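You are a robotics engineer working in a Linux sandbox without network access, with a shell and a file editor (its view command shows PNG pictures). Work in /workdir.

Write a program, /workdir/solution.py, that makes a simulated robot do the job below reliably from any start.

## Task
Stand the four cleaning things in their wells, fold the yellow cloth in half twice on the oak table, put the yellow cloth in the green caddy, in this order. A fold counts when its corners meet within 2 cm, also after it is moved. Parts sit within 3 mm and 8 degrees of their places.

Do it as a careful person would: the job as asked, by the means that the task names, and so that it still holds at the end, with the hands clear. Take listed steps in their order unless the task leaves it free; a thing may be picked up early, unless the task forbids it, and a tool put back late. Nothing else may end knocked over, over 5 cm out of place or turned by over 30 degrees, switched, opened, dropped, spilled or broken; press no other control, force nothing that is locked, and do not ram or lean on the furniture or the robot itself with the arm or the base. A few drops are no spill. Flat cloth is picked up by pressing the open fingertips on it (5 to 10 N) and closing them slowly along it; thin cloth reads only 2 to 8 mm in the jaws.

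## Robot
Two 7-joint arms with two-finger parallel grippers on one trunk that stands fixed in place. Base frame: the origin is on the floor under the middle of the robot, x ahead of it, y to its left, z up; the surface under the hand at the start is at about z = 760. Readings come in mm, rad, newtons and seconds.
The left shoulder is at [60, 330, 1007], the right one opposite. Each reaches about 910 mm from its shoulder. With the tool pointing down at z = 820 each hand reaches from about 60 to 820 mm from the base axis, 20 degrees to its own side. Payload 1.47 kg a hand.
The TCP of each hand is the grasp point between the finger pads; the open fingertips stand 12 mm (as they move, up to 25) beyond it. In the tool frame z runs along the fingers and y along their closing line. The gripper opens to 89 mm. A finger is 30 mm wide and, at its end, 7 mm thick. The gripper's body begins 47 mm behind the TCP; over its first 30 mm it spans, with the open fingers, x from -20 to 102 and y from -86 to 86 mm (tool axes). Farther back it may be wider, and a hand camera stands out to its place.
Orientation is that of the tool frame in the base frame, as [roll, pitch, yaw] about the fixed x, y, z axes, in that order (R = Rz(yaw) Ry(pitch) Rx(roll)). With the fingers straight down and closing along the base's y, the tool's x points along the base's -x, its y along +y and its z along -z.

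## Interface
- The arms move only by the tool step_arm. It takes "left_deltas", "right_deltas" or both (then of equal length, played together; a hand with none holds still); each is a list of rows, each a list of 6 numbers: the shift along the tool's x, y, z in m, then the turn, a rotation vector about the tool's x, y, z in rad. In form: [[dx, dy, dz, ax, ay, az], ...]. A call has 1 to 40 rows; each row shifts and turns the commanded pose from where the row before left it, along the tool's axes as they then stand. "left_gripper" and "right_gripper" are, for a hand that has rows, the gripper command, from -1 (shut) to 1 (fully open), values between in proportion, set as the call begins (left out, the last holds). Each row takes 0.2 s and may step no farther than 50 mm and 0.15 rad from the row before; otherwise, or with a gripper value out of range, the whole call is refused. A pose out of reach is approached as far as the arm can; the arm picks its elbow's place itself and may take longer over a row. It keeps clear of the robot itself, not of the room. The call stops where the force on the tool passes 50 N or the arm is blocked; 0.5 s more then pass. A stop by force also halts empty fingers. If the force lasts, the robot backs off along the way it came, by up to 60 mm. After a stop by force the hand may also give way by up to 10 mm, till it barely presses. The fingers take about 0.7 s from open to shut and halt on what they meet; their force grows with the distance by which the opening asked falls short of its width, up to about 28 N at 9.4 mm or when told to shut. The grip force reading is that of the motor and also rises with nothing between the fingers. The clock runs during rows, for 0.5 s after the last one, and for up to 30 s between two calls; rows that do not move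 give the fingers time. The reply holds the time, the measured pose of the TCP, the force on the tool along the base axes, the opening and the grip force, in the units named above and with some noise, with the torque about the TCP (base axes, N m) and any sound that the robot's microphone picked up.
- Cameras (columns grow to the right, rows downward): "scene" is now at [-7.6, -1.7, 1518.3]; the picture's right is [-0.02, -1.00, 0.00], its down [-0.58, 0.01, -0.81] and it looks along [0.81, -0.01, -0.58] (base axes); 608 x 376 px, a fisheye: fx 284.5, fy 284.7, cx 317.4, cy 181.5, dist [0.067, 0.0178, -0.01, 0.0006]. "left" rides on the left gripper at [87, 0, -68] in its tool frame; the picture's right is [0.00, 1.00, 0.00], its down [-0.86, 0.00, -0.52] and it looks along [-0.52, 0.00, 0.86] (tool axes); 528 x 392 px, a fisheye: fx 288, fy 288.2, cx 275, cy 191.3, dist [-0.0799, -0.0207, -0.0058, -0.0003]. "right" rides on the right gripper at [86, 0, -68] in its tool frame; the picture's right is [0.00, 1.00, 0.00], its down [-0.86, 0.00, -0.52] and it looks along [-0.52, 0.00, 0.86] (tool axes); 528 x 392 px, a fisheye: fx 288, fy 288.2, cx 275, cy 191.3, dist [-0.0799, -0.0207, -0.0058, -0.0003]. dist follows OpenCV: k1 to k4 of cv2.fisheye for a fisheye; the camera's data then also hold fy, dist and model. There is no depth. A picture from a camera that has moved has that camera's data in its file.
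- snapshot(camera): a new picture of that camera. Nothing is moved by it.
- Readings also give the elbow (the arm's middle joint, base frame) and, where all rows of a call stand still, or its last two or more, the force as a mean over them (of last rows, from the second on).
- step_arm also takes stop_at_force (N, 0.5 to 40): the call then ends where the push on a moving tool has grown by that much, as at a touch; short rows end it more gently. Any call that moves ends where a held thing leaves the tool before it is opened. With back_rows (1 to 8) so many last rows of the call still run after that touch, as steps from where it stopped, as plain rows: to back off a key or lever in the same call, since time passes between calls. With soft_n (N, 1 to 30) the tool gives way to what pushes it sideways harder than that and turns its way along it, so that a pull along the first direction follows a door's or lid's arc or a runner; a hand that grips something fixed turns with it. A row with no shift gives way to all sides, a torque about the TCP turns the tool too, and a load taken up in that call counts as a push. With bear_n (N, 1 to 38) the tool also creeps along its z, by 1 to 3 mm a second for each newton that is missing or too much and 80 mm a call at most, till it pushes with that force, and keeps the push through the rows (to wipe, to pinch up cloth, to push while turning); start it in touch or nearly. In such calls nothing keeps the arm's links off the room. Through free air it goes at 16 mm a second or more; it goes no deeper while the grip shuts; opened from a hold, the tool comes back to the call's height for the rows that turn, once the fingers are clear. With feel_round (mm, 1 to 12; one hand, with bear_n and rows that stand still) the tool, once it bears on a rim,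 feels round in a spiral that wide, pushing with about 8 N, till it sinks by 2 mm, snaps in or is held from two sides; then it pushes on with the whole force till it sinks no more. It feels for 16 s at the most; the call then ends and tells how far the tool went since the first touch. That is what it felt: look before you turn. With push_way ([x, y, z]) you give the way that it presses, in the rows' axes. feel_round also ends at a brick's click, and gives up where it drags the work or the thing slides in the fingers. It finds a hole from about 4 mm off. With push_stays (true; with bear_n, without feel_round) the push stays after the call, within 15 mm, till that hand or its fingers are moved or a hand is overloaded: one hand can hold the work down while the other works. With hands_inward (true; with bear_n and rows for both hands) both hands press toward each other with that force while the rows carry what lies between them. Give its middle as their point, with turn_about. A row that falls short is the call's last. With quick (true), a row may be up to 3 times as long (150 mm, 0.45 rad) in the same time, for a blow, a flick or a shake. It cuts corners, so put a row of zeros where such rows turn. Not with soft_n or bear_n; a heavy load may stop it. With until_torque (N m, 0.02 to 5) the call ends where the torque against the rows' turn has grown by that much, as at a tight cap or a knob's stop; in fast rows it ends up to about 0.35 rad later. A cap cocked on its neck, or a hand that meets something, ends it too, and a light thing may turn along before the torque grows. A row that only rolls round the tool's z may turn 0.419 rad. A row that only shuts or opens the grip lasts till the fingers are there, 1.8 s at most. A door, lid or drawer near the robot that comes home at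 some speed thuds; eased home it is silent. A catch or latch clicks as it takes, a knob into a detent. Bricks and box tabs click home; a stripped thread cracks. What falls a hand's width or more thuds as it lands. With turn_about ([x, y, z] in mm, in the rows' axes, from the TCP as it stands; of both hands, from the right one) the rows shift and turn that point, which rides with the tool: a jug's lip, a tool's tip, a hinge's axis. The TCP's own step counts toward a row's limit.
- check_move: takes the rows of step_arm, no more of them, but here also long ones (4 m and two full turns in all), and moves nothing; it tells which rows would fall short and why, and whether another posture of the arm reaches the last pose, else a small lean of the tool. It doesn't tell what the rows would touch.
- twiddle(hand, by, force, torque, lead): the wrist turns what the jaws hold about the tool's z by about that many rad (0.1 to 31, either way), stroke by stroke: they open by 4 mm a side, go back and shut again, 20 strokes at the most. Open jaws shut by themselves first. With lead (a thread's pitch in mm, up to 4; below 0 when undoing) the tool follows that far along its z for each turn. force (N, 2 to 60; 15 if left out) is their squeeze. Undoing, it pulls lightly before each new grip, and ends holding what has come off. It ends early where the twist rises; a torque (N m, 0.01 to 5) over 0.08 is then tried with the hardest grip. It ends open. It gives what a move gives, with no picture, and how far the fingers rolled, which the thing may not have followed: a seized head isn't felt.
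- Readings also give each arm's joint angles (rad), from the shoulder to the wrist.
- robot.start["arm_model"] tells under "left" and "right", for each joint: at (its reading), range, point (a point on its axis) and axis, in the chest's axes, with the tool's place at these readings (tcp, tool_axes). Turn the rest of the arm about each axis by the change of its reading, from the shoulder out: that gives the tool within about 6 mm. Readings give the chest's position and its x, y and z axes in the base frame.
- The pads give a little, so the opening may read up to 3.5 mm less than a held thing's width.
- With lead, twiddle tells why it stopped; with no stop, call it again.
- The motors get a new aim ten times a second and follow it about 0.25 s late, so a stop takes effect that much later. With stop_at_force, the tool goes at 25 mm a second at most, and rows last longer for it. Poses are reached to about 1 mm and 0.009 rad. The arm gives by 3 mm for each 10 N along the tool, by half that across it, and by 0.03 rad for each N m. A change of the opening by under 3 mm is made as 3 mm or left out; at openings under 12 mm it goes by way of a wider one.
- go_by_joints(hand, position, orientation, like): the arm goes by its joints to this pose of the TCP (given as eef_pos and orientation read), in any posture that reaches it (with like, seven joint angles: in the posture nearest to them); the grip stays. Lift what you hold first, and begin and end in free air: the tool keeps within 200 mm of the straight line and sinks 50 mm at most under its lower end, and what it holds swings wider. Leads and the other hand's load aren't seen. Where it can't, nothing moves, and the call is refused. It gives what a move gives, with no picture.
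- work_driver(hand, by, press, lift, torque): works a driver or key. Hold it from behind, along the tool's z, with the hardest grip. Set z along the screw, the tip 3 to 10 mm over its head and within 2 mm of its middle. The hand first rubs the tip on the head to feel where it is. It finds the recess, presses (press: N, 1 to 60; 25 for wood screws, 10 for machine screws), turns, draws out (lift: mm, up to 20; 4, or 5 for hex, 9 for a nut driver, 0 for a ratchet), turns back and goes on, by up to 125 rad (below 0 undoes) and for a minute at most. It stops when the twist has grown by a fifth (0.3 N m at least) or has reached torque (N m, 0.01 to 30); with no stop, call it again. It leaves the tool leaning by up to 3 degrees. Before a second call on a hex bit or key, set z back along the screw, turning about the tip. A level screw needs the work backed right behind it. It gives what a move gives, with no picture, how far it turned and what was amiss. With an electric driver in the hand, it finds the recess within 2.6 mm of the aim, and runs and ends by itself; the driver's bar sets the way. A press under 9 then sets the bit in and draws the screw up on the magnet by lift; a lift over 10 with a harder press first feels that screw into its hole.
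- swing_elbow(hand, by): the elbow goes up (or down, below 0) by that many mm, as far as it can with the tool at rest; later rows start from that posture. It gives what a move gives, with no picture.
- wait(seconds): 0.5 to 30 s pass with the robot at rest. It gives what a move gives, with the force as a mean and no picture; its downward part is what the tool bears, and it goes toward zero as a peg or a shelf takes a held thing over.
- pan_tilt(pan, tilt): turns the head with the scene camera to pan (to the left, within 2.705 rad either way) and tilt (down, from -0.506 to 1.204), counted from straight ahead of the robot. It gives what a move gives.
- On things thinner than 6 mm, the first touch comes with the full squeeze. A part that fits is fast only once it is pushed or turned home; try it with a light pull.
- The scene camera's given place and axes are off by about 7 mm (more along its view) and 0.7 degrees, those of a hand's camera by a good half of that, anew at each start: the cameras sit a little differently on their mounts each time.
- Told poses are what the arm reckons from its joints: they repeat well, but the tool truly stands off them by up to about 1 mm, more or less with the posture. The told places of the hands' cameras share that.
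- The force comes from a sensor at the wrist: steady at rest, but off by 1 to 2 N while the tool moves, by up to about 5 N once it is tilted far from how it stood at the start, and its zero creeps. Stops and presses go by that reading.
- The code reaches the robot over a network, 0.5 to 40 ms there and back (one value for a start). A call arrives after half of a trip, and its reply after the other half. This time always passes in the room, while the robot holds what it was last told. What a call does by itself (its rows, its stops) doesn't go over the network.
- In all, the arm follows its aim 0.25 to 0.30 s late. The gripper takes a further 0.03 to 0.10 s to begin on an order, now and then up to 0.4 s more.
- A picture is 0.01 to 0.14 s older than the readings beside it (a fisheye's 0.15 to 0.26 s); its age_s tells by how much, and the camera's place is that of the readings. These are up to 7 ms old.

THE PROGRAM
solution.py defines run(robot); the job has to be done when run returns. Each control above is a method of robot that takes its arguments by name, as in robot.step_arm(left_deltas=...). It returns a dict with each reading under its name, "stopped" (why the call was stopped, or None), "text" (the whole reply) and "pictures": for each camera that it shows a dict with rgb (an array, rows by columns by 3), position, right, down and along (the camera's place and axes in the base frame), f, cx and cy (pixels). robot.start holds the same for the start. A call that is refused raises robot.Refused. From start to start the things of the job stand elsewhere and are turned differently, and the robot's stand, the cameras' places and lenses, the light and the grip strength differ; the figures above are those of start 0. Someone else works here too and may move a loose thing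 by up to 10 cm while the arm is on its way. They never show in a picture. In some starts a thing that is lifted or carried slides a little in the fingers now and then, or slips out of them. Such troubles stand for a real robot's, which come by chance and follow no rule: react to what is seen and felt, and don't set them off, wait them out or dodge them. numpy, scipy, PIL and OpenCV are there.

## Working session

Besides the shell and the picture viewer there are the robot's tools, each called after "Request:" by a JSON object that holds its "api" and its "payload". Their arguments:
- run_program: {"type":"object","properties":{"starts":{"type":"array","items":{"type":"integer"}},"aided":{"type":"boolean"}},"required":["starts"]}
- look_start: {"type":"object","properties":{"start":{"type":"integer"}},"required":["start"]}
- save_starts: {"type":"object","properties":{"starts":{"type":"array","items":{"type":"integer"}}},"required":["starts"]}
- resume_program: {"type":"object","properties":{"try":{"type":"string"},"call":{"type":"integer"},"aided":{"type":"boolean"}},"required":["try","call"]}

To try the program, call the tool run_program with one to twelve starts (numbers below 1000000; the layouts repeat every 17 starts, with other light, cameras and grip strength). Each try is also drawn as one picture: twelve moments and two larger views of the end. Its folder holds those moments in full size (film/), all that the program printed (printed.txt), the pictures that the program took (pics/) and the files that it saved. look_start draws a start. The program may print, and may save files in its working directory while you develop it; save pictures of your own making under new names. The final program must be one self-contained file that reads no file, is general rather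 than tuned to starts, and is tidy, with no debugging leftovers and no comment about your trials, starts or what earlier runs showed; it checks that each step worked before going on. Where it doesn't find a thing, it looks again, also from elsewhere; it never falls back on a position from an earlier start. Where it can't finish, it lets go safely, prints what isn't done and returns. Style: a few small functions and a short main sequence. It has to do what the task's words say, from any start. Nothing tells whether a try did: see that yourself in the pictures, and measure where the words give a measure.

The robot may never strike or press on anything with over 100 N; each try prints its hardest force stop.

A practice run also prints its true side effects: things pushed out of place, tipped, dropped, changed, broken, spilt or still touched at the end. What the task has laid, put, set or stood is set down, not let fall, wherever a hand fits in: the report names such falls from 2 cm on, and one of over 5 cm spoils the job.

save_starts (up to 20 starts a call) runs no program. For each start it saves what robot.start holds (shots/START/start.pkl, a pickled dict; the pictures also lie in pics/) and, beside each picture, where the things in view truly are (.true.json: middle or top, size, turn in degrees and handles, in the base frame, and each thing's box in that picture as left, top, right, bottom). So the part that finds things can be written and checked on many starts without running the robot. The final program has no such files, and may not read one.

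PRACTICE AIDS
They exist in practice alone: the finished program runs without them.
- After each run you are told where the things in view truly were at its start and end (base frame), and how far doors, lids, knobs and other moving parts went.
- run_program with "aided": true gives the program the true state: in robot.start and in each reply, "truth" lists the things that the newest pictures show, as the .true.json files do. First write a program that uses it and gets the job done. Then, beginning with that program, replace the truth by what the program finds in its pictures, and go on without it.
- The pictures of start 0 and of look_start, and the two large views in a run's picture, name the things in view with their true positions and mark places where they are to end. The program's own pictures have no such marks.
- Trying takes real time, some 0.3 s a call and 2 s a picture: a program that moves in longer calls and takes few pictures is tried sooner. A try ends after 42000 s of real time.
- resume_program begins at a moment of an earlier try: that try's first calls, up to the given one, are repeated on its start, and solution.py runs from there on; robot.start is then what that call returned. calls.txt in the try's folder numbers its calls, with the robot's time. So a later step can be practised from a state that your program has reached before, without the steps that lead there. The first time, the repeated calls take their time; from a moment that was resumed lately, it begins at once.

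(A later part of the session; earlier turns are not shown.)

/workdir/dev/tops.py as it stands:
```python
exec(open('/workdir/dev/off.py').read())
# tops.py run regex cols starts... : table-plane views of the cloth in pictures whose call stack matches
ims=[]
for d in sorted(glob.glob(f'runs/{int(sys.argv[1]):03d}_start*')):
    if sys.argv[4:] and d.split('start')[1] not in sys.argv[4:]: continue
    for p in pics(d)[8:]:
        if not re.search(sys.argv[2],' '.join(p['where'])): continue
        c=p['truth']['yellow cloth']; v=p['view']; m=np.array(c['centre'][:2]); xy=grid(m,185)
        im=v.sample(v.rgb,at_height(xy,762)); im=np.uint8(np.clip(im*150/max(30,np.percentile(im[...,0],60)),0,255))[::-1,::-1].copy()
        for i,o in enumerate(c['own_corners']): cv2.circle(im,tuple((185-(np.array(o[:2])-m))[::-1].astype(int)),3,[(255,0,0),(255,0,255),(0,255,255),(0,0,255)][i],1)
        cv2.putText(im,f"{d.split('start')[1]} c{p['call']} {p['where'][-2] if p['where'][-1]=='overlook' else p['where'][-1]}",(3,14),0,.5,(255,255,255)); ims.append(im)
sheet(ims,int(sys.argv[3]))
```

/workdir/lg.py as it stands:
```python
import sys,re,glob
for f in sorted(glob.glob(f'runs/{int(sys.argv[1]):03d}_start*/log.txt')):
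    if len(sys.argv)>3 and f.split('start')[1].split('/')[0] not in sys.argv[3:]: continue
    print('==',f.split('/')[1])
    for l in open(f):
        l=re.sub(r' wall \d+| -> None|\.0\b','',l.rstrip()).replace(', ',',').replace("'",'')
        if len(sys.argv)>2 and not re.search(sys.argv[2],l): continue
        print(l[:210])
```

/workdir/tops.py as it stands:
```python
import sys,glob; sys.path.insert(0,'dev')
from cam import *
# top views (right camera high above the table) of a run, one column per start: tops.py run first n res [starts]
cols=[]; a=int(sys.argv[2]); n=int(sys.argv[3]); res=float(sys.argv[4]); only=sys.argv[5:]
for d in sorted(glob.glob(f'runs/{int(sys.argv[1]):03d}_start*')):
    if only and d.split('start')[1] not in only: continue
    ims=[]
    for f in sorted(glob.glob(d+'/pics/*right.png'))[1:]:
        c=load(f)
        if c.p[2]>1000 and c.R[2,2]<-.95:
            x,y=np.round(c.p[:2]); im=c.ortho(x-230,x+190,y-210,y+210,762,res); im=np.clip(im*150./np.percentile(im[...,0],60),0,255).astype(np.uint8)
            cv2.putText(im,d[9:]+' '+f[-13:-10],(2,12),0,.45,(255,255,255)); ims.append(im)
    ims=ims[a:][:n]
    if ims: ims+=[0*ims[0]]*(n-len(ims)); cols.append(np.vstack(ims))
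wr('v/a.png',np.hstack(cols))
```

Request:
{"api": "run_program", "payload": {"starts": [41,45,46,48,35,43,39,37,47,44,49,50], "aided": true}}

```text
start 41: the program ran to its end; ended at 472 s after 296 calls; force stops 0; side effects: none; picture: runs/033_start41/film.png
truly, at the start (base frame, mm): green caddy middle [597.0, 51.0, 773.0], turned -94.0 degrees; screen spray middle [697.0, 237.0, 818.0], turned 176.0 degrees; alcohol bottle middle [568.0, 318.0, 805.0], turned 33.0 degrees; swab tube middle [778.0, 268.0, 804.0], turned -141.0 degrees; lens brush middle [610.0, 215.0, 805.0], turned -107.0 degrees; yellow cloth middle [598.0, -306.0, 774.0], its own corners [[617.0, -236.0, 761.0], [557.0, -301.0, 761.0], [596.0, -440.0, 761.0], [692.0, -270.0, 761.0]], 25% lying open; green caddy top [595.0, 22.0, 764.0], turned -94.0 degrees
truly, at the end (base frame, mm): green caddy middle [622.0, 57.0, 773.0], turned -89.0 degrees; alcohol bottle middle [568.0, 318.0, 805.0], turned 33.0 degrees; swab tube middle [778.0, 268.0, 804.0], turned -141.0 degrees; lens brush middle [610.0, 215.0, 805.0], turned -107.0 degrees; yellow cloth middle [520.0, -190.0, 766.0], its own corners [[443.0, -131.0, 765.0], [447.0, -114.0, 761.0], [481.0, -98.0, 762.0], [452.0, -141.0, 763.0]], 29% lying open; green caddy top [622.0, 28.0, 764.0], turned -89.0 degrees; fan tester switch middle [756.0, -42.0, 788.0], turned to -9.0 degrees (shut -9.0, open 9.0); fan tester middle [792.0, -50.0, 776.0], turned -90.0 degrees; fan tester battery middle [833.0, -50.0, 771.0], turned -90.0 degrees; mains connector middle [765.0, 73.0, 767.0], turned 0.0 degrees; cross screwdriver middle [953.0, -261.0, 773.0], turned -29.0 degrees; current dial middle [877.0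, 23.0, 825.0], turned to -0.0 degrees (shut 0.0, open 240.0); base cover middle [891.0, -369.0, 800.0], turned -94.0 degrees; power brick middle [891.0, -375.0, 780.0], turned -94.0 degrees; load switch middle [879.0, 81.0, 818.0], turned to -9.0 degrees (shut -9.0, open 9.0)
truly, parts that move: load switch turns from -9 (shut) to 9 (open) degrees: -9 at the start, -9 to -9 on the way, -9 at the end; fan tester switch turns from -9 (shut) to 9 (open) degrees: -9 at the start, -9 to -9 on the way, -9 at the end; current dial turns from 0 (shut) to 240 (open) degrees: -0 at the start, -0 to -0 on the way, -0 at the end; blower rotor turns from 0 (shut) to 360 (open) degrees: 0 at the start, 0 to 0 on the way, 0 at the end

start 45: the program ran to its end; ended at 434 s after 273 calls; force stops 0; side effects: none; picture: runs/033_start45/film.png
truly, at the start (base frame, mm): green caddy middle [575.0, 162.0, 773.0], turned 114.0 degrees; screen spray middle [506.0, 408.0, 818.0], turned -118.0 degrees; alcohol bottle middle [600.0, 359.0, 805.0], turned -151.0 degrees; swab tube middle [781.0, 446.0, 804.0], turned 82.0 degrees; lens brush middle [683.0, 392.0, 805.0], turned -90.0 degrees; yellow cloth middle [594.0, -161.0, 776.0], its own corners [[600.0, -95.0, 771.0], [562.0, -157.0, 761.0], [595.0, -280.0, 761.0], [678.0, -93.0, 761.0]], 25% lying open; green caddy top [563.0, 189.0, 764.0], turned 114.0 degrees
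truly, at the end (base frame, mm): green caddy middle [575.0, 162.0, 773.0], turned 114.0 degrees; screen spray middle [506.0, 408.0, 818.0], turned -118.0 degrees; alcohol bottle middle [600.0, 359.0, 805.0], turned -151.0 degrees; swab tube middle [781.0, 446.0, 804.0], turned 82.0 degrees; lens brush middle [683.0, 392.0, 805.0], turned -90.0 degrees; yellow cloth middle [506.0, -143.0, 765.0], its own corners [[440.0, -87.0, 764.0], [440.0, -59.0, 761.0], [454.0, -55.0, 762.0], [451.0, -85.0, 764.0]], 28% lying open; green caddy top [563.0, 189.0, 764.0], turned 114.0 degrees; fan tester switch middle [755.0, 8.0, 788.0], turned to -9.0 degrees (shut -9.0, open 9.0); fan tester middle [790.0, 0.0, 776.0], turned -90.0 degrees; fan tester battery middle [832.0, 0.0, 771.0], turned -90.0 degrees; mains connector middle [765.0, 124.0, 767.0], turned 0.0 degrees; cross screwdriver middle [953.0, -210.0, 773.0], turned -29.0 degrees; base cover middle [891.0, -318.0, 800.0], turned -94.0 degrees; current dial middle [877.0, 73.0, 825.0], turned to -0.0 degrees (shut 0.0, open 240.0); power brick middle [891.0, -324.0, 780.0], turned -94.0 degrees; load switch middle [879.0, 131.0, 818.0], turned to -9.0 degrees (shut -9.0, open 9.0)
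truly, parts that move: load switch turns from -9 (shut) to 9 (open) degrees: -9 at the start, -9 to -9 on the way, -9 at the end; fan tester switch turns from -9 (shut) to 9 (open) degrees: -9 at the start, -9 to -9 on the way, -9 at the end; current dial turns from 0 (shut) to 240 (open) degrees: -0 at the start, -0 to -0 on the way, -0 at the end

start 46: the program ran to its end; ended at 621 s after 369 calls; force stops 0; side effects: none; picture: runs/033_start46/film.png
truly, at the start (base frame, mm): green caddy middle [568.0, -21.0, 773.0], turned -81.0 degrees; screen spray middle [751.0, 321.0, 818.0], turned 107.0 degrees; alcohol bottle middle [545.0, 352.0, 805.0], turned 34.0 degrees; swab tube middle [536.0, 206.0, 804.0], turned 127.0 degrees; lens brush middle [669.0, 215.0, 805.0], turned -100.0 degrees; yellow cloth middle [608.0, -329.0, 776.0], its own corners [[602.0, -260.0, 770.0], [571.0, -327.0, 761.0], [609.0, -451.0, 764.0], [700.0, -263.0, 761.0]], 27% lying open; green caddy top [573.0, -50.0, 764.0], turned -81.0 degrees; fan tester switch middle [755.0, -42.0, 788.0], turned to -9.0 degrees (shut -9.0, open 9.0)
truly, at the end (base frame, mm): green caddy middle [568.0, -21.0, 773.0], turned -81.0 degrees; screen spray middle [751.0, 321.0, 818.0], turned 107.0 degrees; alcohol bottle middle [545.0, 352.0, 805.0], turned 34.0 degrees; swab tube middle [536.0, 206.0, 804.0], turned 127.0 degrees; yellow cloth middle [520.0, -254.0, 767.0], its own corners [[457.0, -184.0, 766.0], [443.0, -198.0, 761.0], [462.0, -181.0, 761.0], [455.0, -187.0, 763.0]], 24% lying open; oak table top [970.0, -420.0, 760.0], turned -90.0 degrees; green caddy top [573.0, -50.0, 764.0], turned -81.0 degrees; fan tester switch middle [755.0,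 -42.0, 788.0], turned to -9.0 degrees (shut -9.0, open 9.0); fan tester middle [790.0, -50.0, 776.0], turned -90.0 degrees; mains connector middle [765.0, 74.0, 767.0], turned 0.0 degrees; base cover middle [891.0, -368.0, 800.0], turned -94.0 degrees; power brick middle [891.0, -374.0, 780.0], turned -94.0 degrees; cross screwdriver middle [953.0, -260.0, 773.0], turned -29.0 degrees; parts dish middle [765.0, -590.0, 770.0], turned -90.0 degrees; load switch middle [879.0, 81.0, 818.0], turned to -9.0 degrees (shut -9.0, open 9.0)
truly, parts that move: fan tester switch turns from -9 (shut) to 9 (open) degrees: -9 at the start, -9 to -9 on the way, -9 at the end; load switch turns from -9 (shut) to 9 (open) degrees: -9 at the start, -9 to -9 on the way, -9 at the end; current dial turns from 0 (shut) to 240 (open) degrees: -0 at the start, -0 to -0 on the way, -0 at the end; blower rotor turns from 0 (shut) to 360 (open) degrees: 0 at the start, 0 to 0 on the way, 0 at the end

start 48: the program ran to its end; ended at 466 s after 270 calls; force stops 0; side effects: none; picture: runs/033_start48/film.png
truly, at the start (base frame, mm): green caddy middle [554.0, 6.0, 773.0], turned 180.0 degrees; screen spray middle [444.0, 238.0, 818.0], turned 29.0 degrees; alcohol bottle middle [561.0, 195.0, 805.0], turned -46.0 degrees; swab tube middle [701.0, 206.0, 804.0], turned 26.0 degrees; lens brush middle [645.0, 172.0, 805.0], turned -75.0 degrees; yellow cloth middle [550.0, -303.0, 774.0], its own corners [[583.0, -238.0, 767.0], [514.0, -280.0, 761.0], [488.0, -410.0, 761.0], [656.0, -278.0, 761.0]], 28% lying open; green caddy top [525.0, 6.0, 764.0], turned 180.0 degrees; fan tester switch middle [705.0, -142.0, 788.0], turned to -9.0 degrees (shut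 -9.0, open 9.0); fan tester middle [740.0, -150.0, 776.0], turned -90.0 degrees; mains connector middle [715.0, -27.0, 767.0], turned 0.0 degrees; fan tester battery middle [782.0, -150.0, 771.0], turned -90.0 degrees; current dial middle [827.0, -77.0, 825.0], turned to -0.0 degrees (shut 0.0, open 240.0)
truly, at the end (base frame, mm): green caddy middle [554.0, 6.0, 773.0], turned 180.0 degrees; screen spray middle [444.0, 238.0, 818.0], turned 29.0 degrees; alcohol bottle middle [561.0, 195.0, 805.0], turned -46.0 degrees; lens brush middle [645.0, 172.0, 805.0], turned -75.0 degrees; yellow cloth middle [465.0, -242.0, 769.0], its own corners [[401.0, -189.0, 765.0], [396.0, -203.0, 761.0], [386.0, -198.0, 763.0], [397.0, -187.0, 763.0]], 20% lying open; green caddy top [525.0, 6.0, 764.0], turned 180.0 degrees; fan tester switch middle [705.0, -142.0, 788.0], turned to -9.0 degrees (shut -9.0, open 9.0); fan tester middle [740.0, -150.0, 776.0], turned -90.0 degrees; mains connector middle [715.0, -27.0, 767.0], turned 0.0 degrees; fan tester battery middle [782.0, -150.0, 771.0], turned -90.0 degrees; current dial middle [827.0, -77.0, 825.0], turned to -0.0 degrees (shut 0.0, open 240.0); cross screwdriver middle [903.0, -361.0, 773.0], turned -29.0 degrees; load switch middle [829.0, -19.0, 818.0], turned to -9.0 degrees (shut -9.0, open 9.0); base cover middle [841.0, -469.0, 800.0], turned -94.0 degrees; load tester middle [864.0, -50.0, 789.0], turned -90.0 degrees; power brick middle [841.0, -475.0, 780.0], turned -94.0 degrees
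truly, parts that move: fan tester switch turns from -9 (shut) to 9 (open) degrees: -9 at the start, -9 to -9 on the way, -9 at the end; current dial turns from 0 (shut) to 240 (open) degrees: -0 at the start, -0 to -0 on the way, -0 at the end; load switch turns from -9 (shut) to 9 (open) degrees: -9 at the start, -9 to -9 on the way, -9 at the end; quiet fan rotor turns from 0 (shut) to 360 (open) degrees: 0 at the start, 0 to 0 on the way, 0 at the end; blower rotor turns from 0 (shut) to 360 (open) degrees: 0 at the start, 0 to 0 on the way, 0 at the end

start 35: the program ran to its end; ended at 372 s after 222 calls; force stops 0; side effects: none; picture: runs/033_start35/film.png
truly, at the start (base frame, mm): green caddy middle [561.0, 137.0, 773.0], turned 74.0 degrees; screen spray middle [745.0, 388.0, 818.0], turned -130.0 degrees; alcohol bottle middle [471.0, 366.0, 805.0], turned 39.0 degrees; swab tube middle [521.0, 478.0, 804.0], turned 45.0 degrees; lens brush middle [592.0, 329.0, 805.0], turned -108.0 degrees; yellow cloth middle [640.0, -189.0, 777.0], its own corners [[630.0, -119.0, 775.0], [603.0, -195.0, 761.0], [634.0, -328.0, 761.0], [720.0, -107.0, 761.0]], 31% lying open; green caddy top [569.0, 165.0, 764.0], turned 74.0 degrees; fan tester switch middle [755.0, 58.0, 788.0], turned to -9.0 degrees (shut -9.0, open 9.0); fan tester middle [790.0, 50.0, 776.0], turned -90.0 degrees; fan tester battery middle [832.0, 50.0, 771.0], turned -90.0 degrees; mains connector middle [765.0, 174.0, 767.0], turned 0.0 degrees; current dial middle [877.0, 123.0, 825.0], turned to -0.0 degrees (shut 0.0, open 240.0)
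truly, at the end (base frame, mm): green caddy middle [561.0, 137.0, 773.0], turned 74.0 degrees; screen spray middle [745.0, 388.0, 818.0], turned -130.0 degrees; alcohol bottle middle [471.0, 366.0, 805.0], turned 39.0 degrees; swab tube middle [521.0, 478.0, 804.0], turned 45.0 degrees; lens brush middle [592.0, 329.0, 805.0], turned -108.0 degrees; yellow cloth middle [566.0, 141.0, 779.0], its own corners [[610.0, 72.0, 769.0], [616.0, 83.0, 765.0], [611.0, 72.0, 765.0], [612.0, 73.0, 767.0]], 15% lying open; oak table top [970.0, -320.0, 760.0], turned -90.0 degrees; green caddy top [569.0, 165.0, 764.0], turned 74.0 degrees; cover screw middle [615.0, -638.0, 799.0], turned -94.0 degrees; cover screw middle [655.0, -641.0, 799.0], turned -94.0 degrees; brick cover middle [630.0, -715.0, 797.0], turned -94.0 degrees; cross screwdriver middle [505.0, -730.0, 775.0], turned -88.0 degrees; grey power brick middle [630.0, -715.0, 777.0], turned -94.0 degrees; cover screw middle [605.0, -789.0, 799.0], turned -94.0 degrees; cover screw middle [645.0, -792.0, 799.0], turned -94.0 degrees; mains connector middle [765.0, 174.0, 767.0], turned 0.0 degrees
truly, parts that move: fan tester switch turns from -9 (shut) to 9 (open) degrees: -9 at the start, -9 to -9 on the way, -9 at the end; current dial turns from 0 (shut) to 240 (open) degrees: -0 at the start, -0 to -0 on the way, -0 at the end; load switch turns from -9 (shut) to 9 (open) degrees: -9 at the start, -9 to -9 on the way, -9 at the end; quiet fan rotor turns from 0 (shut) to 360 (open) degrees: 0 at the start, 0 to 0 on the way, 0 at the end; blower rotor turns from 0 (shut) to 360 (open) degrees: 0 at the start, 0 to 0 on the way, 0 at the end

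start 43: the program ran to its end; ended at 624 s after 361 calls; force stops 0; side effects: none; picture: runs/033_start43/film.png
truly, at the start (base frame, mm): green caddy middle [589.0, 88.0, 773.0], turned -104.0 degrees; screen spray middle [508.0, 404.0, 818.0], turned 110.0 degrees; alcohol bottle middle [564.0, 286.0, 805.0], turned -66.0 degrees; swab tube middle [493.0, 274.0, 804.0], turned 23.0 degrees; lens brush middle [748.0, 409.0, 805.0], turned -86.0 degrees; yellow cloth middle [632.0, -227.0, 776.0], its own corners [[601.0, -157.0, 761.0], [595.0, -242.0, 761.0], [652.0, -354.0, 775.0], [689.0, -143.0, 761.0]], 26% lying open; green caddy top [582.0, 60.0, 764.0], turned -104.0 degrees
truly, at the end (base frame, mm): green caddy middle [589.0, 88.0, 773.0], turned -104.0 degrees; screen spray middle [508.0, 404.0, 818.0], turned 110.0 degrees; alcohol bottle middle [564.0, 286.0, 805.0], turned -66.0 degrees; swab tube middle [493.0, 274.0, 804.0], turned 23.0 degrees; lens brush middle [748.0, 409.0, 805.0], turned -86.0 degrees; yellow cloth middle [524.0, -149.0, 768.0], its own corners [[467.0, -79.0, 764.0], [437.0, -109.0, 761.0], [455.0, -90.0, 761.0], [463.0, -85.0, 763.0]], 24% lying open; green caddy top [582.0, 60.0, 764.0], turned -104.0 degrees; fan tester switch middle [755.0, 8.0, 788.0], turned to -9.0 degrees (shut -9.0, open 9.0); fan tester middle [790.0, 0.0, 776.0], turned -90.0 degrees; mains connector middle [765.0, 123.0, 767.0], turned 0.0 degrees; cross screwdriver middle [953.0, -211.0, 773.0], turned -29.0 degrees; base cover middle [891.0, -319.0, 800.0], turned -94.0 degrees; power brick middle [891.0, -325.0, 780.0], turned -94.0 degrees; current dial middle [877.0, 73.0, 825.0], turned to -0.0 degrees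 (shut 0.0, open 240.0); load switch middle [879.0, 131.0, 818.0], turned to -9.0 degrees (shut -9.0, open 9.0); quiet fan middle [969.0, -124.0, 765.0], turned 93.0 degrees
truly, parts that move: fan tester switch turns from -9 (shut) to 9 (open) degrees: -9 at the start, -9 to -9 on the way, -9 at the end; current dial turns from 0 (shut) to 240 (open) degrees: -0 at the start, -0 to -0 on the way, -0 at the end; load switch turns from -9 (shut) to 9 (open) degrees: -9 at the start, -9 to -9 on the way, -9 at the end; quiet fan rotor turns from 0 (shut) to 360 (open) degrees: 0 at the start, 0 to 0 on the way, 0 at the end; blower rotor turns from 0 (shut) to 360 (open) degrees: 0 at the start, 0 to 0 on the way, 0 at the end

start 39: the program ran to its end; ended at 348 s after 201 calls; force stops 0; side effects: none; picture: runs/033_start39/film.png
truly, at the start (base frame, mm): green caddy middle [532.0, 247.0, 773.0], turned -172.0 degrees; screen spray middle [577.0, 442.0, 818.0], turned 170.0 degrees; alcohol bottle middle [723.0, 473.0, 805.0], turned -3.0 degrees; swab tube middle [482.0, 467.0, 804.0], turned 84.0 degrees; lens brush middle [716.0, 394.0, 805.0], turned -84.0 degrees; yellow cloth middle [547.0, -99.0, 777.0], its own corners [[581.0, -36.0, 768.0], [516.0, -81.0, 761.0], [515.0, -222.0, 761.0], [649.0, -79.0, 762.0]], 25% lying open; green caddy top [503.0, 243.0, 764.0], turned -172.0 degrees
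truly, at the end (base frame, mm): green caddy middle [532.0, 247.0, 773.0], turned -172.0 degrees; screen spray middle [577.0, 442.0, 818.0], turned 170.0 degrees; alcohol bottle middle [723.0, 473.0, 805.0], turned -3.0 degrees; swab tube middle [482.0, 467.0, 804.0], turned 84.0 degrees; lens brush middle [716.0, 394.0, 805.0], turned -84.0 degrees; yellow cloth middle [498.0, 252.0, 776.0], its own corners [[558.0, 312.0, 771.0], [561.0, 321.0, 765.0], [564.0, 323.0, 766.0], [560.0, 322.0, 771.0]], 22% lying open; green caddy top [503.0, 243.0, 764.0], turned -172.0 degrees; cover screw middle [565.0, -638.0, 799.0], turned -94.0 degrees; cover screw middle [605.0, -641.0, 799.0], turned -94.0 degrees; brick cover middle [580.0, -715.0, 797.0], turned -94.0 degrees; grey power brick middle [580.0, -715.0, 777.0], turned -94.0 degrees; cross screwdriver middle [455.0, -730.0, 775.0], turned -88.0 degrees; parts dish middle [715.0, -490.0, 770.0], turned -90.0 degrees; cover screw middle [555.0, -789.0, 799.0], turned -94.0 degrees; cover screw middle [595.0, -792.0, 799.0], turned -94.0 degrees; mains connector middle [715.0, 174.0, 767.0], turned 0.0 degrees
truly, parts that move: fan tester switch turns from -9 (shut) to 9 (open) degrees: -9 at the start, -9 to -9 on the way, -9 at the end; current dial turns from 0 (shut) to 240 (open) degrees: -0 at the start, -0 to -0 on the way, -0 at the end; load switch turns from -9 (shut) to 9 (open) degrees: -9 at the start, -9 to -9 on the way, -9 at the end; quiet fan rotor turns from 0 (shut) to 360 (open) degrees: 0 at the start, 0 to 0 on the way, 0 at the end; blower rotor turns from 0 (shut) to 360 (open) degrees: 0 at the start, 0 to 0 on the way, 0 at the end

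start 37: the program ran to its end; ended at 329 s after 199 calls; force stops 0; side effects: none; picture: runs/033_start37/film.png
truly, at the start (base frame, mm): green caddy middle [554.0, 147.0, 773.0], turned -94.0 degrees; screen spray middle [693.0, 365.0, 818.0], turned -27.0 degrees; alcohol bottle middle [568.0, 331.0, 805.0], turned 143.0 degrees; swab tube middle [456.0, 327.0, 804.0], turned -67.0 degrees; lens brush middle [595.0, 384.0, 805.0], turned -98.0 degrees; yellow cloth middle [502.0, -245.0, 777.0], its own corners [[535.0, -168.0, 771.0], [476.0, -237.0, 761.0], [454.0, -360.0, 761.0], [599.0, -231.0, 761.0]], 24% lying open; green caddy top [552.0, 118.0, 764.0], turned -94.0 degrees; fan tester switch middle [705.0, 8.0, 788.0], turned to -9.0 degrees (shut -9.0, open 9.0); fan tester middle [740.0, 0.0, 776.0], turned -90.0 degrees; mains connector middle [715.0, 123.0, 767.0], turned 0.0 degrees; fan tester battery middle [782.0, 0.0, 771.0], turned -90.0 degrees; current dial middle [827.0, 73.0, 825.0], turned to -0.0 degrees (shut 0.0, open 240.0)
truly, at the end (base frame, mm): green caddy middle [554.0, 147.0, 773.0], turned -94.0 degrees; screen spray middle [693.0, 365.0, 818.0], turned -27.0 degrees; alcohol bottle middle [568.0, 331.0, 805.0], turned 143.0 degrees; swab tube middle [456.0, 327.0, 804.0], turned -67.0 degrees; lens brush middle [595.0, 384.0, 805.0], turned -98.0 degrees; yellow cloth middle [497.0, -130.0, 770.0], its own corners [[435.0, -70.0, 768.0], [422.0, -77.0, 761.0], [421.0, -76.0, 763.0], [435.0, -68.0, 765.0]], 21% lying open; green caddy top [552.0, 118.0, 764.0], turned -94.0 degrees; cover screw middle [565.0, -688.0, 799.0], turned -94.0 degrees; cover screw middle [605.0, -691.0, 799.0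], turned -94.0 degrees; brick cover middle [580.0, -765.0, 797.0], turned -94.0 degrees; parts dish middle [715.0, -540.0, 770.0], turned -90.0 degrees; grey power brick middle [580.0, -765.0, 777.0], turned -94.0 degrees; cross screwdriver middle [455.0, -780.0, 775.0], turned -88.0 degrees; mains connector middle [715.0, 123.0, 767.0], turned 0.0 degrees; fan tester switch middle [705.0, 8.0, 788.0], turned to -9.0 degrees (shut -9.0, open 9.0); cover screw middle [555.0, -840.0, 799.0], turned -94.0 degrees
truly, parts that move: fan tester switch turns from -9 (shut) to 9 (open) degrees: -9 at the start, -9 to -9 on the way, -9 at the end; current dial turns from 0 (shut) to 240 (open) degrees: -0 at the start, -0 to -0 on the way, -0 at the end; load switch turns from -9 (shut) to 9 (open) degrees: -9 at the start, -9 to -9 on the way, -9 at the end; quiet fan rotor turns from 0 (shut) to 360 (open) degrees: 0 at the start, 0 to 0 on the way, 0 at the end; blower rotor turns from 0 (shut) to 360 (open) degrees: 0 at the start, 0 to 0 on the way, 0 at the end

start 47: the program ran to its end; ended at 494 s after 302 calls; force stops 0; side effects: none; picture: runs/033_start47/film.png
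truly, at the start (base frame, mm): green caddy middle [546.0, 8.0, 773.0], turned -89.0 degrees; screen spray middle [439.0, 278.0, 818.0], turned 171.0 degrees; alcohol bottle middle [774.0, 129.0, 805.0], turned 175.0 degrees; swab tube middle [584.0, 246.0, 804.0], turned 39.0 degrees; lens brush middle [687.0, 153.0, 805.0], turned -61.0 degrees; yellow cloth middle [590.0, -317.0, 776.0], its own corners [[612.0, -248.0, 761.0], [553.0, -302.0, 761.0], [550.0, -438.0, 761.0], [698.0, -287.0, 761.0]], 27% lying open; green caddy top [546.0, -21.0, 764.0], turned -89.0 degrees
truly, at the end (base frame, mm): green caddy middle [546.0, 8.0, 773.0], turned -89.0 degrees; screen spray middle [439.0, 278.0, 818.0], turned 171.0 degrees; alcohol bottle middle [774.0, 129.0, 805.0], turned 175.0 degrees; swab tube middle [584.0, 246.0, 804.0], turned 39.0 degrees; lens brush middle [687.0, 153.0, 805.0], turned -61.0 degrees; yellow cloth middle [474.0, -235.0, 768.0], its own corners [[414.0, -175.0, 767.0], [404.0, -174.0, 761.0], [393.0, -179.0, 761.0], [412.0, -174.0, 764.0]], 22% lying open; green caddy top [546.0, -21.0, 764.0], turned -89.0 degrees; fan tester switch middle [705.0, -92.0, 788.0], turned to -9.0 degrees (shut -9.0, open 9.0); fan tester middle [740.0, -100.0, 776.0], turned -90.0 degrees; fan tester battery middle [782.0, -100.0, 771.0], turned -90.0 degrees; mains connector middle [715.0, 23.0, 767.0], turned 0.0 degrees; cross screwdriver middle [903.0, -311.0, 773.0], turned -29.0 degrees; current dial middle [827.0, -27.0, 825.0], turned to -0.0 degrees (shut 0.0, open 240.0); base cover middle [841.0, -419.0, 800.0], turned -94.0 degrees; load switch middle [829.0, 31.0, 818.0], turned to -9.0 degrees (shut -9.0, open 9.0); power brick middle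 [841.0, -425.0, 780.0], turned -94.0 degrees
truly, parts that move: fan tester switch turns from -9 (shut) to 9 (open) degrees: -9 at the start, -9 to -9 on the way, -9 at the end; load switch turns from -9 (shut) to 9 (open) degrees: -9 at the start, -9 to -9 on the way, -9 at the end; current dial turns from 0 (shut) to 240 (open) degrees: -0 at the start, -0 to -0 on the way, -0 at the end; quiet fan rotor turns from 0 (shut) to 360 (open) degrees: 0 at the start, 0 to 0 on the way, 0 at the end

start 44: the program ran to its end; ended at 381 s after 227 calls; force stops 0; side effects: none; picture: runs/033_start44/film.png
truly, at the start (base frame, mm): green caddy middle [552.0, 147.0, 773.0], turned -91.0 degrees; screen spray middle [729.0, 434.0, 818.0], turned 142.0 degrees; alcohol bottle middle [712.0, 151.0, 805.0], turned 37.0 degrees; swab tube middle [567.0, 341.0, 804.0], turned -79.0 degrees; lens brush middle [691.0, 222.0, 805.0], turned -98.0 degrees; yellow cloth middle [577.0, -186.0, 776.0], its own corners [[580.0, -130.0, 769.0], [535.0, -189.0, 761.0], [580.0, -310.0, 761.0], [661.0, -107.0, 761.0]], 27% lying open; green caddy top [551.0, 118.0, 764.0], turned -91.0 degrees
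truly, at the end (base frame, mm): green caddy middle [552.0, 147.0, 773.0], turned -91.0 degrees; screen spray middle [729.0, 434.0, 818.0], turned 142.0 degrees; alcohol bottle middle [712.0, 151.0, 805.0], turned 37.0 degrees; swab tube middle [567.0, 341.0, 804.0], turned -79.0 degrees; yellow cloth middle [511.0, -142.0, 768.0], its own corners [[468.0, -73.0, 767.0], [437.0, -86.0, 761.0], [437.0, -79.0, 762.0], [452.0, -76.0, 764.0]], 23% lying open; green caddy top [551.0, 118.0, 764.0], turned -91.0 degrees; fan tester switch middle [755.0, 8.0, 788.0], turned to -9.0 degrees (shut -9.0, open 9.0); fan tester middle [790.0, 0.0, 776.0], turned -90.0 degrees; mains connector middle [765.0, 123.0, 767.0], turned 0.0 degrees; cross screwdriver middle [953.0, -211.0, 773.0], turned -29.0 degrees; base cover middle [891.0, -319.0, 800.0], turned -94.0 degrees; power brick middle [891.0, -325.0, 780.0], turned -94.0 degrees; current dial middle [877.0, 73.0, 825.0], turned to -0.0 degrees (shut 0.0, open 240.0); load switch middle [879.0, 131.0, 818.0], turned to -9.0 degrees (shut -9.0, open 9.0)
truly, parts that move: fan tester switch turns from -9 (shut) to 9 (open) degrees: -9 at the start, -9 to -9 on the way, -9 at the end; current dial turns from 0 (shut) to 240 (open) degrees: -0 at the start, -0 to -0 on the way, -0 at the end; load switch turns from -9 (shut) to 9 (open) degrees: -9 at the start, -9 to -9 on the way, -9 at the end

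start 49: the program ran to its end; ended at 432 s after 260 calls; force stops 0; side effects: none; picture: runs/033_start49/film.png
truly, at the start (base frame, mm): green caddy middle [571.0, 46.0, 773.0], turned -87.0 degrees; screen spray middle [623.0, 341.0, 818.0], turned 77.0 degrees; alcohol bottle middle [567.0, 255.0, 805.0], turned 153.0 degrees; swab tube middle [761.0, 267.0, 804.0], turned -140.0 degrees; lens brush middle [802.0, 322.0, 805.0], turned -115.0 degrees; yellow cloth middle [579.0, -235.0, 776.0], its own corners [[555.0, -160.0, 761.0], [535.0, -248.0, 761.0], [624.0, -363.0, 761.0], [650.0, -136.0, 761.0]], 29% lying open; green caddy top [573.0, 17.0, 764.0], turned -87.0 degrees
truly, at the end (base frame, mm): green caddy middle [571.0, 46.0, 773.0], turned -87.0 degrees; screen spray middle [623.0, 341.0, 818.0], turned 77.0 degrees; alcohol bottle middle [567.0, 255.0, 805.0], turned 153.0 degrees; swab tube middle [761.0, 267.0, 804.0], turned -140.0 degrees; lens brush middle [802.0, 322.0, 805.0], turned -115.0 degrees; yellow cloth middle [569.0, 26.0, 772.0], its own corners [[502.0, 78.0, 775.0], [490.0, 85.0, 765.0], [488.0, 86.0, 766.0], [500.0, 81.0, 768.0]], 24% lying open; oak table top [970.0, -420.0, 760.0], turned -90.0 degrees; green caddy top [573.0, 17.0, 764.0], turned -87.0 degrees; cover screw middle [615.0, -738.0, 799.0], turned -94.0 degrees; cover screw middle [655.0, -741.0, 799.0], turned -94.0 degrees; mains connector middle [765.0, 73.0, 767.0], turned 0.0 degrees; parts dish middle [765.0, -590.0, 770.0], turned -90.0 degrees; fan tester switch middle [755.0, -42.0, 788.0], turned to -9.0 degrees (shut -9.0, open 9.0); brick cover middle [630.0, -815.0, 797.0], turned -94.0 degrees; cross screwdriver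 middle [505.0, -830.0, 775.0], turned -88.0 degrees; grey power brick middle [630.0, -815.0, 777.0], turned -94.0 degrees
truly, parts that move: current dial turns from 0 (shut) to 240 (open) degrees: -0 at the start, -0 to -0 on the way, -0 at the end; load switch turns from -9 (shut) to 9 (open) degrees: -9 at the start, -9 to -9 on the way, -9 at the end; fan tester switch turns from -9 (shut) to 9 (open) degrees: -9 at the start, -9 to -9 on the way, -9 at the end

start 50: the program ran to its end; ended at 435 s after 258 calls; force stops 0; side effects: none; picture: runs/033_start50/film.png
truly, at the start (base frame, mm): green caddy middle [585.0, 153.0, 773.0], turned -90.0 degrees; screen spray middle [722.0, 419.0, 818.0], turned 24.0 degrees; alcohol bottle middle [572.0, 388.0, 805.0], turned 172.0 degrees; swab tube middle [737.0, 303.0, 804.0], turned 144.0 degrees; lens brush middle [657.0, 381.0, 805.0], turned -113.0 degrees; yellow cloth middle [564.0, -162.0, 775.0], its own corners [[593.0, -96.0, 765.0], [531.0, -148.0, 761.0], [517.0, -282.0, 761.0], [671.0, -125.0, 761.0]], 29% lying open; green caddy top [585.0, 124.0, 764.0], turned -90.0 degrees; fan tester switch middle [755.0, 8.0, 788.0], turned to -9.0 degrees (shut -9.0, open 9.0)
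truly, at the end (base frame, mm): green caddy middle [585.0, 153.0, 773.0], turned -90.0 degrees; screen spray middle [722.0, 419.0, 818.0], turned 24.0 degrees; alcohol bottle middle [572.0, 388.0, 805.0], turned 172.0 degrees; swab tube middle [737.0, 303.0, 804.0], turned 144.0 degrees; lens brush middle [657.0, 381.0, 805.0], turned -113.0 degrees; yellow cloth middle [515.0, -146.0, 766.0], its own corners [[447.0, -75.0, 763.0], [443.0, -76.0, 761.0], [458.0, -78.0, 763.0], [479.0, -65.0, 765.0]], 25% lying open; green caddy top [585.0, 124.0, 764.0], turned -90.0 degrees; fan tester switch middle [755.0, 8.0, 788.0], turned to -9.0 degrees (shut -9.0, open 9.0); fan tester middle [790.0, 0.0, 776.0], turned -90.0 degrees; fan tester battery middle [832.0, 0.0, 771.0], turned -90.0 degrees; mains connector middle [765.0, 124.0, 767.0], turned 0.0 degrees; cross screwdriver middle [953.0, -210.0, 773.0], turned -29.0 degrees; base cover middle [891.0, -318.0, 800.0], turned -94.0 degrees; power brick middle [891.0, -324.0, 780.0], turned -94.0 degrees; current dial middle [877.0, 73.0, 825.0], turned to -0.0 degrees (shut 0.0, open 240.0); load switch middle [879.0, 131.0, 818.0], turned to -9.0 degrees (shut -9.0, open 9.0)
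truly, parts that move: fan tester switch turns from -9 (shut) to 9 (open) degrees: -9 at the start, -9 to -9 on the way, -9 at the end; current dial turns from 0 (shut) to 240 (open) degrees: -0 at the start, -0 to -0 on the way, -0 at the end; load switch turns from -9 (shut) to 9 (open) degrees: -9 at the start, -9 to -9 on the way, -9 at the end
```

```bash
cd /workdir
python lg.py 33 'BEFORE|AFTER|held \[|^XX|^pinch_middles|^fold_again|^scoop|^fold_once' | sed -E 's/T \[\[.*\]\] gaps/g/; s/ c [0-9]+ t [0-9.]+//; s/ line .*//' | cut -c1-100 | awk '/^==/{printf "\n%s\n",$0;next}{printf "%s | ",$0} /AFTER|fold_again/{printf "\n"}'
```

```text
== 033_start35
pinch_middles -> . g [234,193,293,290] max 365 0.75 | fold_once g [7,8,291,293] max 298 0.48 | scoop -> [438,-148.2,30] g [7,7,291,292] max 297 0.47 w 2.9 0 | fold_again g [3,6,14,10] max 14 0.24 | 
BEFORE C [[8,4,-6,-6],[-2,4,0,-1]] max 15 | scoop -> [438,-123.2,27.8] g [5,7,17,12] max 17 0.24 w 4.5 0 |   held [[0,-2,0,2],[-2,3,0,-2]] max 16 | AFTER C [[5,2,-3,-3],[-2,3,1,-1]] max 9 z [765,761,762,764] | 
BEFORE B [[6,2,-2,-4],[-2,3,1,-1]] max 12 | scoop -> [438,-138.7,24] g [2,9,14,9] max 14 0.18 w 4.5 0 |   held [[-2,-2,2,3],[-5,4,1,1]] max 15 | AFTER B [[1,0,-1,-1],[-5,4,2,0]] max 9 z [766,761,762,764] | 
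BEFORE B [[2,1,-2,-2],[-5,3,1,0]] max 9 | scoop -> [438,-138.2,28.5] g [2,9,14,10] max 14 0.16 w 6.1 0 |   held [[-2,-1,1,3],[-10,4,3,4]] max 15 | AFTER B [[-2,0,0,1],[-9,3,2,3]] max 13 z [769,765,765,767] | 

== 033_start37
pinch_middles -> . g [233,199,294,293] max 372 0.77 | fold_once g [2,4,291,294] max 294 0.47 | scoop -> [389,-127,28.5] g [5,4,291,291] max 294 0.46 w 2.9 0 | fold_again g [5,3,8,5] max 8 0.24 | 
BEFORE C [[4,2,-2,-3],[-2,0,2,-2]] max 9 | scoop -> [389,-98,22.5] g [4,3,9,5] max 9 0.24 w 4.4 0 |   held [[-1,0,-1,1],[-2,2,2,-2]] max 8 | AFTER C [[0,-1,0,0],[-1,0,2,-2]] max 5 z [766,761,763,764] | 
BEFORE B [[-1,-5,4,3],[-2,-2,4,2]] max 11 | scoop -> [389,-112.9,22] g [5,4,13,11] max 13 0.19 w 4.4 0 |   held [[-3,-4,0,6],[-4,-2,4,2]] max 11 | AFTER B [[-6,-7,7,7],[-4,-3,5,3]] max 16 z [768,761,763,765] | 

== 033_start39
pinch_middles -> . g [182,201,292,263] max 358 0.75 | fold_once g [8,7,290,289] max 297 0.47 | scoop -> [389,-132,31.4] g [8,6,290,289] max 296 0.47 w 2.9 0 | fold_again g [2,6,15,12] max 15 0.24 | 
BEFORE B [[5,2,-4,-4],[-2,3,0,0]] max 14 | scoop -> [389,-104,26.5] g [7,8,18,8] max 18 0.23 w 4.4 0 |   held [[-4,-4,2,6],[-2,4,0,-2]] max 17 | AFTER B [[1,0,-1,0],[-1,4,-1,-2]] max 11 z [772,761,763,770] | 
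BEFORE C [[2,2,-2,-1],[-1,3,0,-2]] max 18 | scoop -> [389,-107,27.5] g [5,4,13,8] max 13 0.23 w 4.4 0 |   held [[-5,-4,3,7],[0,4,0,-4]] max 15 | AFTER C [[0,-1,-2,4],[0,4,-1,-3]] max 12 z [770,761,762,769] | 
BEFORE C [[2,0,-3,2],[0,3,-1,-2]] max 16 | scoop -> [389,-102,26.5] g [6,5,12,9] max 12 0.23 w 4.4 0 |   held [[-4,-3,2,5],[0,5,0,-4]] max 12 | AFTER C [[-1,-3,-3,7],[0,4,-1,-3]] max 13 z [771,765,766,771] | 

== 033_start41
pinch_middles -> . g [192,229,291,272] max 368 0.78 | pinch_middles -> False g [226,218,293,275] max 378 0.83 | pinch_middles -> . g [180,198,294,266] max 360 0.71 | pinch_middles -> . g [181,211,292,266] max 364 0.72 | fold_once g [19,38,293,292] max 310 0.53 | scoop -> [437.1,-167.3,32.5] g [20,38,291,288] max 307 0.51 w 2.7 0 | fold_again g [16,38,17,52] max 52 0.3 | 
BEFORE B [[-8,26,-5,-14],[6,22,-20,-9]] max 52 | XX scoop Failed(its layers cannot be gripped) | 
== 033_start43
pinch_middles -> . g [200,187,291,284] max 351 0.72 | fold_once g [17,26,295,296] max 312 0.51 | scoop -> [439,-147.1,31.2] g [18,25,287,288] max 304 0.48 w 2.9 0 | fold_again g [10,25,26,10] max 26 0.26 | 
BEFORE B [[-12,6,1,4],[-11,7,-2,7]] max 26 | scoop -> [439,-116.3,15.7] g [9,24,24,8] max 24 0.25 w 4.4 0 |   held [[-6,-1,2,4],[-11,6,-2,6]] max 27 | AFTER B [[-20,2,8,12],[-13,5,1,7]] max 38 z [765,761,761,763] | 
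BEFORE C [[-21,-1,8,14],[-16,2,2,12]] max 45 | XX scoop Failed(its layers cannot be gripped) | 
== 033_start44
pinch_middles -> . g [233,194,292,290] max 361 0.75 | fold_once g [9,14,289,293] max 302 0.46 | scoop -> [441,-128,30] g [12,11,289,290] max 299 0.45 w 2.7 0 | fold_again g [6,12,10,9] max 12 0.23 | 
BEFORE B [[-3,1,-4,6],[-6,6,-2,2]] max 13 | scoop -> [441,-102.6,25.5] g [9,11,10,11] max 11 0.23 w 4.3 0 |   held [[-3,-1,-1,4],[-5,6,-4,2]] max 12 | AFTER B [[-5,-5,-1,11],[-5,4,-2,4]] max 20 z [768,761,762,764] | 
BEFORE C [[-6,-6,0,11],[-6,2,0,5]] max 24 | XX scoop Failed(its layers cannot be gripped) | 
== 033_start45
pinch_middles -> . g [234,200,291,290] max 367 0.77 | pinch_middles -> . g [218,201,293,291] max 359 0.75 | pinch_middles -> . g [218,207,290,292] max 363 0.75 | pinch_middles -> . g [218,200,291,294] max 360 0.74 | fold_once g [13,18,290,293] max 299 0.49 | scoop -> [438,-126.9,34.6] g [14,18,288,285] max 296 0.48 w 2.9 0 | fold_again g [11,18,24,33] max 36 0.28 | 
BEFORE C [[-5,10,3,-8],[10,18,-14,-14]] max 37 | XX scoop Failed(its layers cannot be gripped) | 
== 033_start46
pinch_middles -> . g [233,191,292,293] max 362 0.76 | fold_once g [14,20,295,294] max 308 0.48 | scoop -> [434.1,-261.8,27.9] g [14,19,291,291] max 304 0.46 w 2.7 0 | fold_again g [6,18,9,17] max 18 0.26 | 
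BEFORE B [[-3,10,-4,-2],[-6,8,-2,0]] max 18 | scoop -> [434.1,-225.9,24.6] g [3,18,6,16] max 18 0.25 w 4.4 0 |   held [[-3,3,-1,2],[-6,11,-4,-2]] max 20 | AFTER B [[-8,6,-1,2],[-7,10,-2,0]] max 21 z [769,761,761,763] | 
BEFORE C [[-10,7,-1,3],[-6,8,-2,0]] max 22 | XX scoop Failed(its layers cannot be gripped) | 
== 033_start47
pinch_middles -> . g [235,207,291,294] max 367 0.78 | fold_once g [3,9,291,295] max 296 0.47 | scoop -> [386.6,-210.8,23.3] g [7,9,289,288] max 292 0.46 w 2.8 0 | fold_again g [6,11,13,9] max 15 0.26 | 
BEFORE B [[10,0,-5,-4],[2,4,-2,-4]] max 16 | scoop -> [386.6,-183.5,21.1] g [3,13,17,9] max 17 0.24 w 4.3 0 |   held [[3,-3,-1,2],[3,4,-3,-5]] max 16 | AFTER B [[6,-3,-3,1],[4,4,-3,-6]] max 13 z [767,761,761,763] | 
BEFORE C [[7,-2,-3,-1],[4,5,-2,-6]] max 14 | scoop -> [386.6,-182.5,20.4] g [5,10,15,9] max 15 0.23 w 4.3 0 |   held [[-2,-4,2,4],[4,5,-3,-7]] max 15 | AFTER C [[0,-10,2,8],[3,2,-1,-3]] max 18 z [766,761,762,764] | 
BEFORE C [[0,-10,2,8],[2,2,-2,-3]] max 18 | XX scoop Failed(its layers cannot be gripped) | 
== 033_start48
pinch_middles -> . g [234,201,291,292] max 369 0.77 | fold_once g [5,9,292,294] max 298 0.48 | scoop -> [385,-226.2,21.4] g [7,8,287,288] max 292 0.46 w 2.9 0 | fold_again g [6,8,11,5] max 13 0.24 | 
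BEFORE B [[6,-2,-2,-2],[-4,0,4,0]] max 12 | scoop -> [385,-198.2,20.5] g [6,9,8,5] max 13 0.23 w 4.3 0 |   held [[1,-2,-1,2],[-3,-1,3,0]] max 11 | AFTER B [[3,-4,-2,3],[-2,-1,3,0]] max 11 z [770,761,762,764] | 
BEFORE C [[2,-3,-1,3],[-2,0,4,-1]] max 14 | scoop -> [385,-198.2,18.5] g [6,8,2,6] max 8 0.24 w 4.3 0 |   held [[0,-2,-1,4],[0,-2,2,0]] max 10 | AFTER C [[-2,-8,1,10],[-3,-3,4,1]] max 19 z [766,761,763,763] | 
BEFORE C [[-1,-8,1,8],[-4,-1,5,1]] max 18 | XX scoop Failed(its layers cannot be gripped) | 
== 033_start49
pinch_middles -> . g [222,192,293,280] max 356 0.75 | fold_once g [16,10,291,289] max 297 0.47 | scoop -> [438,-177,26.6] g [17,9,289,283] max 294 0.47 w 2.6 0 | fold_again g [12,9,17,13] max 17 0.25 | 
BEFORE C [[9,1,-6,-4],[1,7,-4,-4]] max 18 | scoop -> [438,-151.9,22.5] g [4,10,21,13] max 21 0.24 w 4.3 0 |   held [[0,-5,2,3],[2,6,-2,-6]] max 20 | AFTER C [[4,-1,-2,-2],[4,6,-4,-8]] max 17 z [771,761,763,764] | 
BEFORE B [[6,0,-2,-3],[4,6,-4,-8]] max 18 | scoop -> [438,-149.1,23.8] g [3,7,15,12] max 15 0.21 w 4.3 0 |   held [[-3,-6,4,4],[4,6,-3,-7]] max 17 | AFTER B [[0,-6,1,4],[4,6,-4,-6]] max 17 z [770,761,763,764] | 
BEFORE B [[0,-6,3,2],[3,5,-3,-6]] max 19 | scoop -> [438,-153.1,26] g [3,5,10,12] max 14 0.22 w 4.3 0 |   held [[-5,-6,6,5],[1,4,-1,-4]] max 14 | AFTER B [[-5,-7,5,7],[3,4,-2,-5]] max 18 z [775,765,766,768] | 

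== 033_start50
pinch_middles -> . g [231,207,290,291] max 364 0.78 | pinch_middles -> . g [218,222,288,292] max 367 0.77 | pinch_middles -> . g [228,211,289,293] max 370 0.77 | fold_once g [29,14,291,290] max 292 0.52 | scoop -> [440,-114,27.7] g [28,14,289,286] max 290 0.51 w 2.9 0 | fold_again g [34,14,2,23] max 36 0.26 | 
BEFORE B [[-12,2,20,-11],[-3,-4,9,-1]] max 35 | XX scoop Failed(its layers cannot be gripped) | 
```

```bash
cd /workdir && python lg.py 33 '^spread|^pinch -> .* w [0-9.]+ [1-9]|^pinch_middles|^draw_taut|^fold_once' 41 43 45 46 49 50 | awk '/^spread/{f=1} /^==/{f=0;print;next} f' | grep -v ^pinch_middles | sed -E 's/ max [0-9]+ [0-9.]+//; s/ t [0-9.]+$//; s/,76[0-9]\]/]/g' | cut -c1-150; python dev/tops.py 33 'pinch_middles overlook' 5 41 43 45 46 49 50
```

```text
== 033_start41
spread T [[433,-69],[409,-356,742],[688,-377],[669,-109]] gaps [239,280,289,269] c 82
pinch -> True T [[461,-69],[426,-358],[654,-382],[649,-110]] gaps [192,229,291,272] w 4.1 2.7 c 91
pinch -> False T [[441,-86],[453,-379],[671,-386],[666,-111]] gaps [226,218,293,275] w 30.4 3.6 c 111
pinch -> True T [[461,-84],[479,-377],[677,-372],[639,-109]] gaps [180,198,294,266] w 3.6 3.6 c 127
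pinch -> True T [[463,-78],[464,-370],[675,-374],[641,-110]] gaps [181,211,292,266] w 4.1 6 c 147
draw_taut -> 288.5 T [[576,-91,806],[594,-379,792],[601,-400,832],[591,-112,829]] gaps [35,46,289,288] w 4.1 2.4 c 158
fold_once T [[591,-91],[595,-384],[561,-400],[584,-109]] gaps [19,38,293,292] c 164
== 033_start43
spread T [[453,-35],[416,-325],[642,-357],[704,-83]] gaps [256,228,292,281] c 78
pinch -> True T [[482,-42],[445,-331],[630,-360],[678,-80]] gaps [200,187,291,284] w 3.6 3.2 c 86
draw_taut -> 281.5 T [[601,-74,801],[595,-362,796],[599,-380,822],[620,-93,807]] gaps [28,32,288,288] w 3.6 3.2 c 96
fold_once T [[592,-71],[596,-366],[576,-383],[593,-88]] gaps [17,26,295,296] c 102
== 033_start45
spread T [[411,-51,744],[411,-340,751],[643,-346],[696,-63]] gaps [286,232,289,288] c 63
pinch -> True T [[437,-47],[433,-338],[633,-347],[671,-59]] gaps [234,200,291,290] w 4 3.6 c 72
pinch -> True T [[461,-37],[436,-329],[636,-351],[677,-63]] gaps [218,201,293,291] w 3.2 3.6 c 90
pinch -> True T [[465,-39],[436,-328],[642,-350],[682,-61]] gaps [218,207,290,292] w 4 4 c 106
pinch -> True T [[474,-42],[452,-332],[652,-354],[691,-63]] gaps [218,201,291,294] w 4 4 c 124
draw_taut -> 281.5 T [[605,-54,801],[594,-339,799],[598,-349,820],[607,-58,816]] gaps [16,24,285,291] w 4 4 c 134
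fold_once T [[593,-52],[594,-342],[578,-351],[582,-58]] gaps [13,18,290,293] c 140
== 033_start46
spread T [[416,-167,756],[412,-457,756],[644,-469],[706,-186]] gaps [291,232,290,290] c 79
pinch -> True T [[443,-170],[446,-462],[637,-473],[676,-183]] gaps [233,191,292,293] w 3.7 4.1 c 88
draw_taut -> 267.5 T [[602,-178,804],[593,-464,801],[605,-480,821],[607,-191,810]] gaps [15,28,286,289] w 3.7 4.1 c 96
fold_once T [[594,-177],[592,-472],[577,-485],[594,-191]] gaps [14,20,295,294] c 102
== 033_start49
spread T [[413,-99,756],[417,-389],[652,-394],[682,-121]] gaps [270,235,290,275] c 63
pinch -> True T [[442,-99],[450,-392],[642,-394],[663,-115]] gaps [222,192,293,280] w 3.6 4 c 73
draw_taut -> 274.5 T [[604,-105,800],[590,-387,805],[599,-397,808],[619,-112,806]] gaps [18,14,282,286] w 3.6 4 c 82
fold_once T [[593,-102],[588,-393],[596,-399],[593,-110,775]] gaps [16,10,291,289] c 88
== 033_start50
spread T [[413,-56,743],[412,-344,743],[643,-347],[679,-75]] gaps [267,232,288,274] c 74
pinch -> True T [[429,-56],[432,-346],[639,-353],[660,-63]] gaps [231,207,290,291] w 2.9 4 c 82
pinch -> True T [[436,-58],[435,-346],[657,-351],[654,-59]] gaps [218,222,288,292] w 2.9 2.9 c 99
pinch -> True T [[436,-63],[457,-351],[668,-351],[664,-58]] gaps [228,211,289,293] w 2.9 2.9 c 115
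draw_taut -> 288.5 T [[605,-62,790],[597,-350,803],[606,-350,821],[616,-61,820]] gaps [32,20,288,289] w 2.9 2.9 c 126
fold_once T [[610,-62],[592,-352],[578,-350],[582,-60,771]] gaps [29,14,291,290] c 132
```

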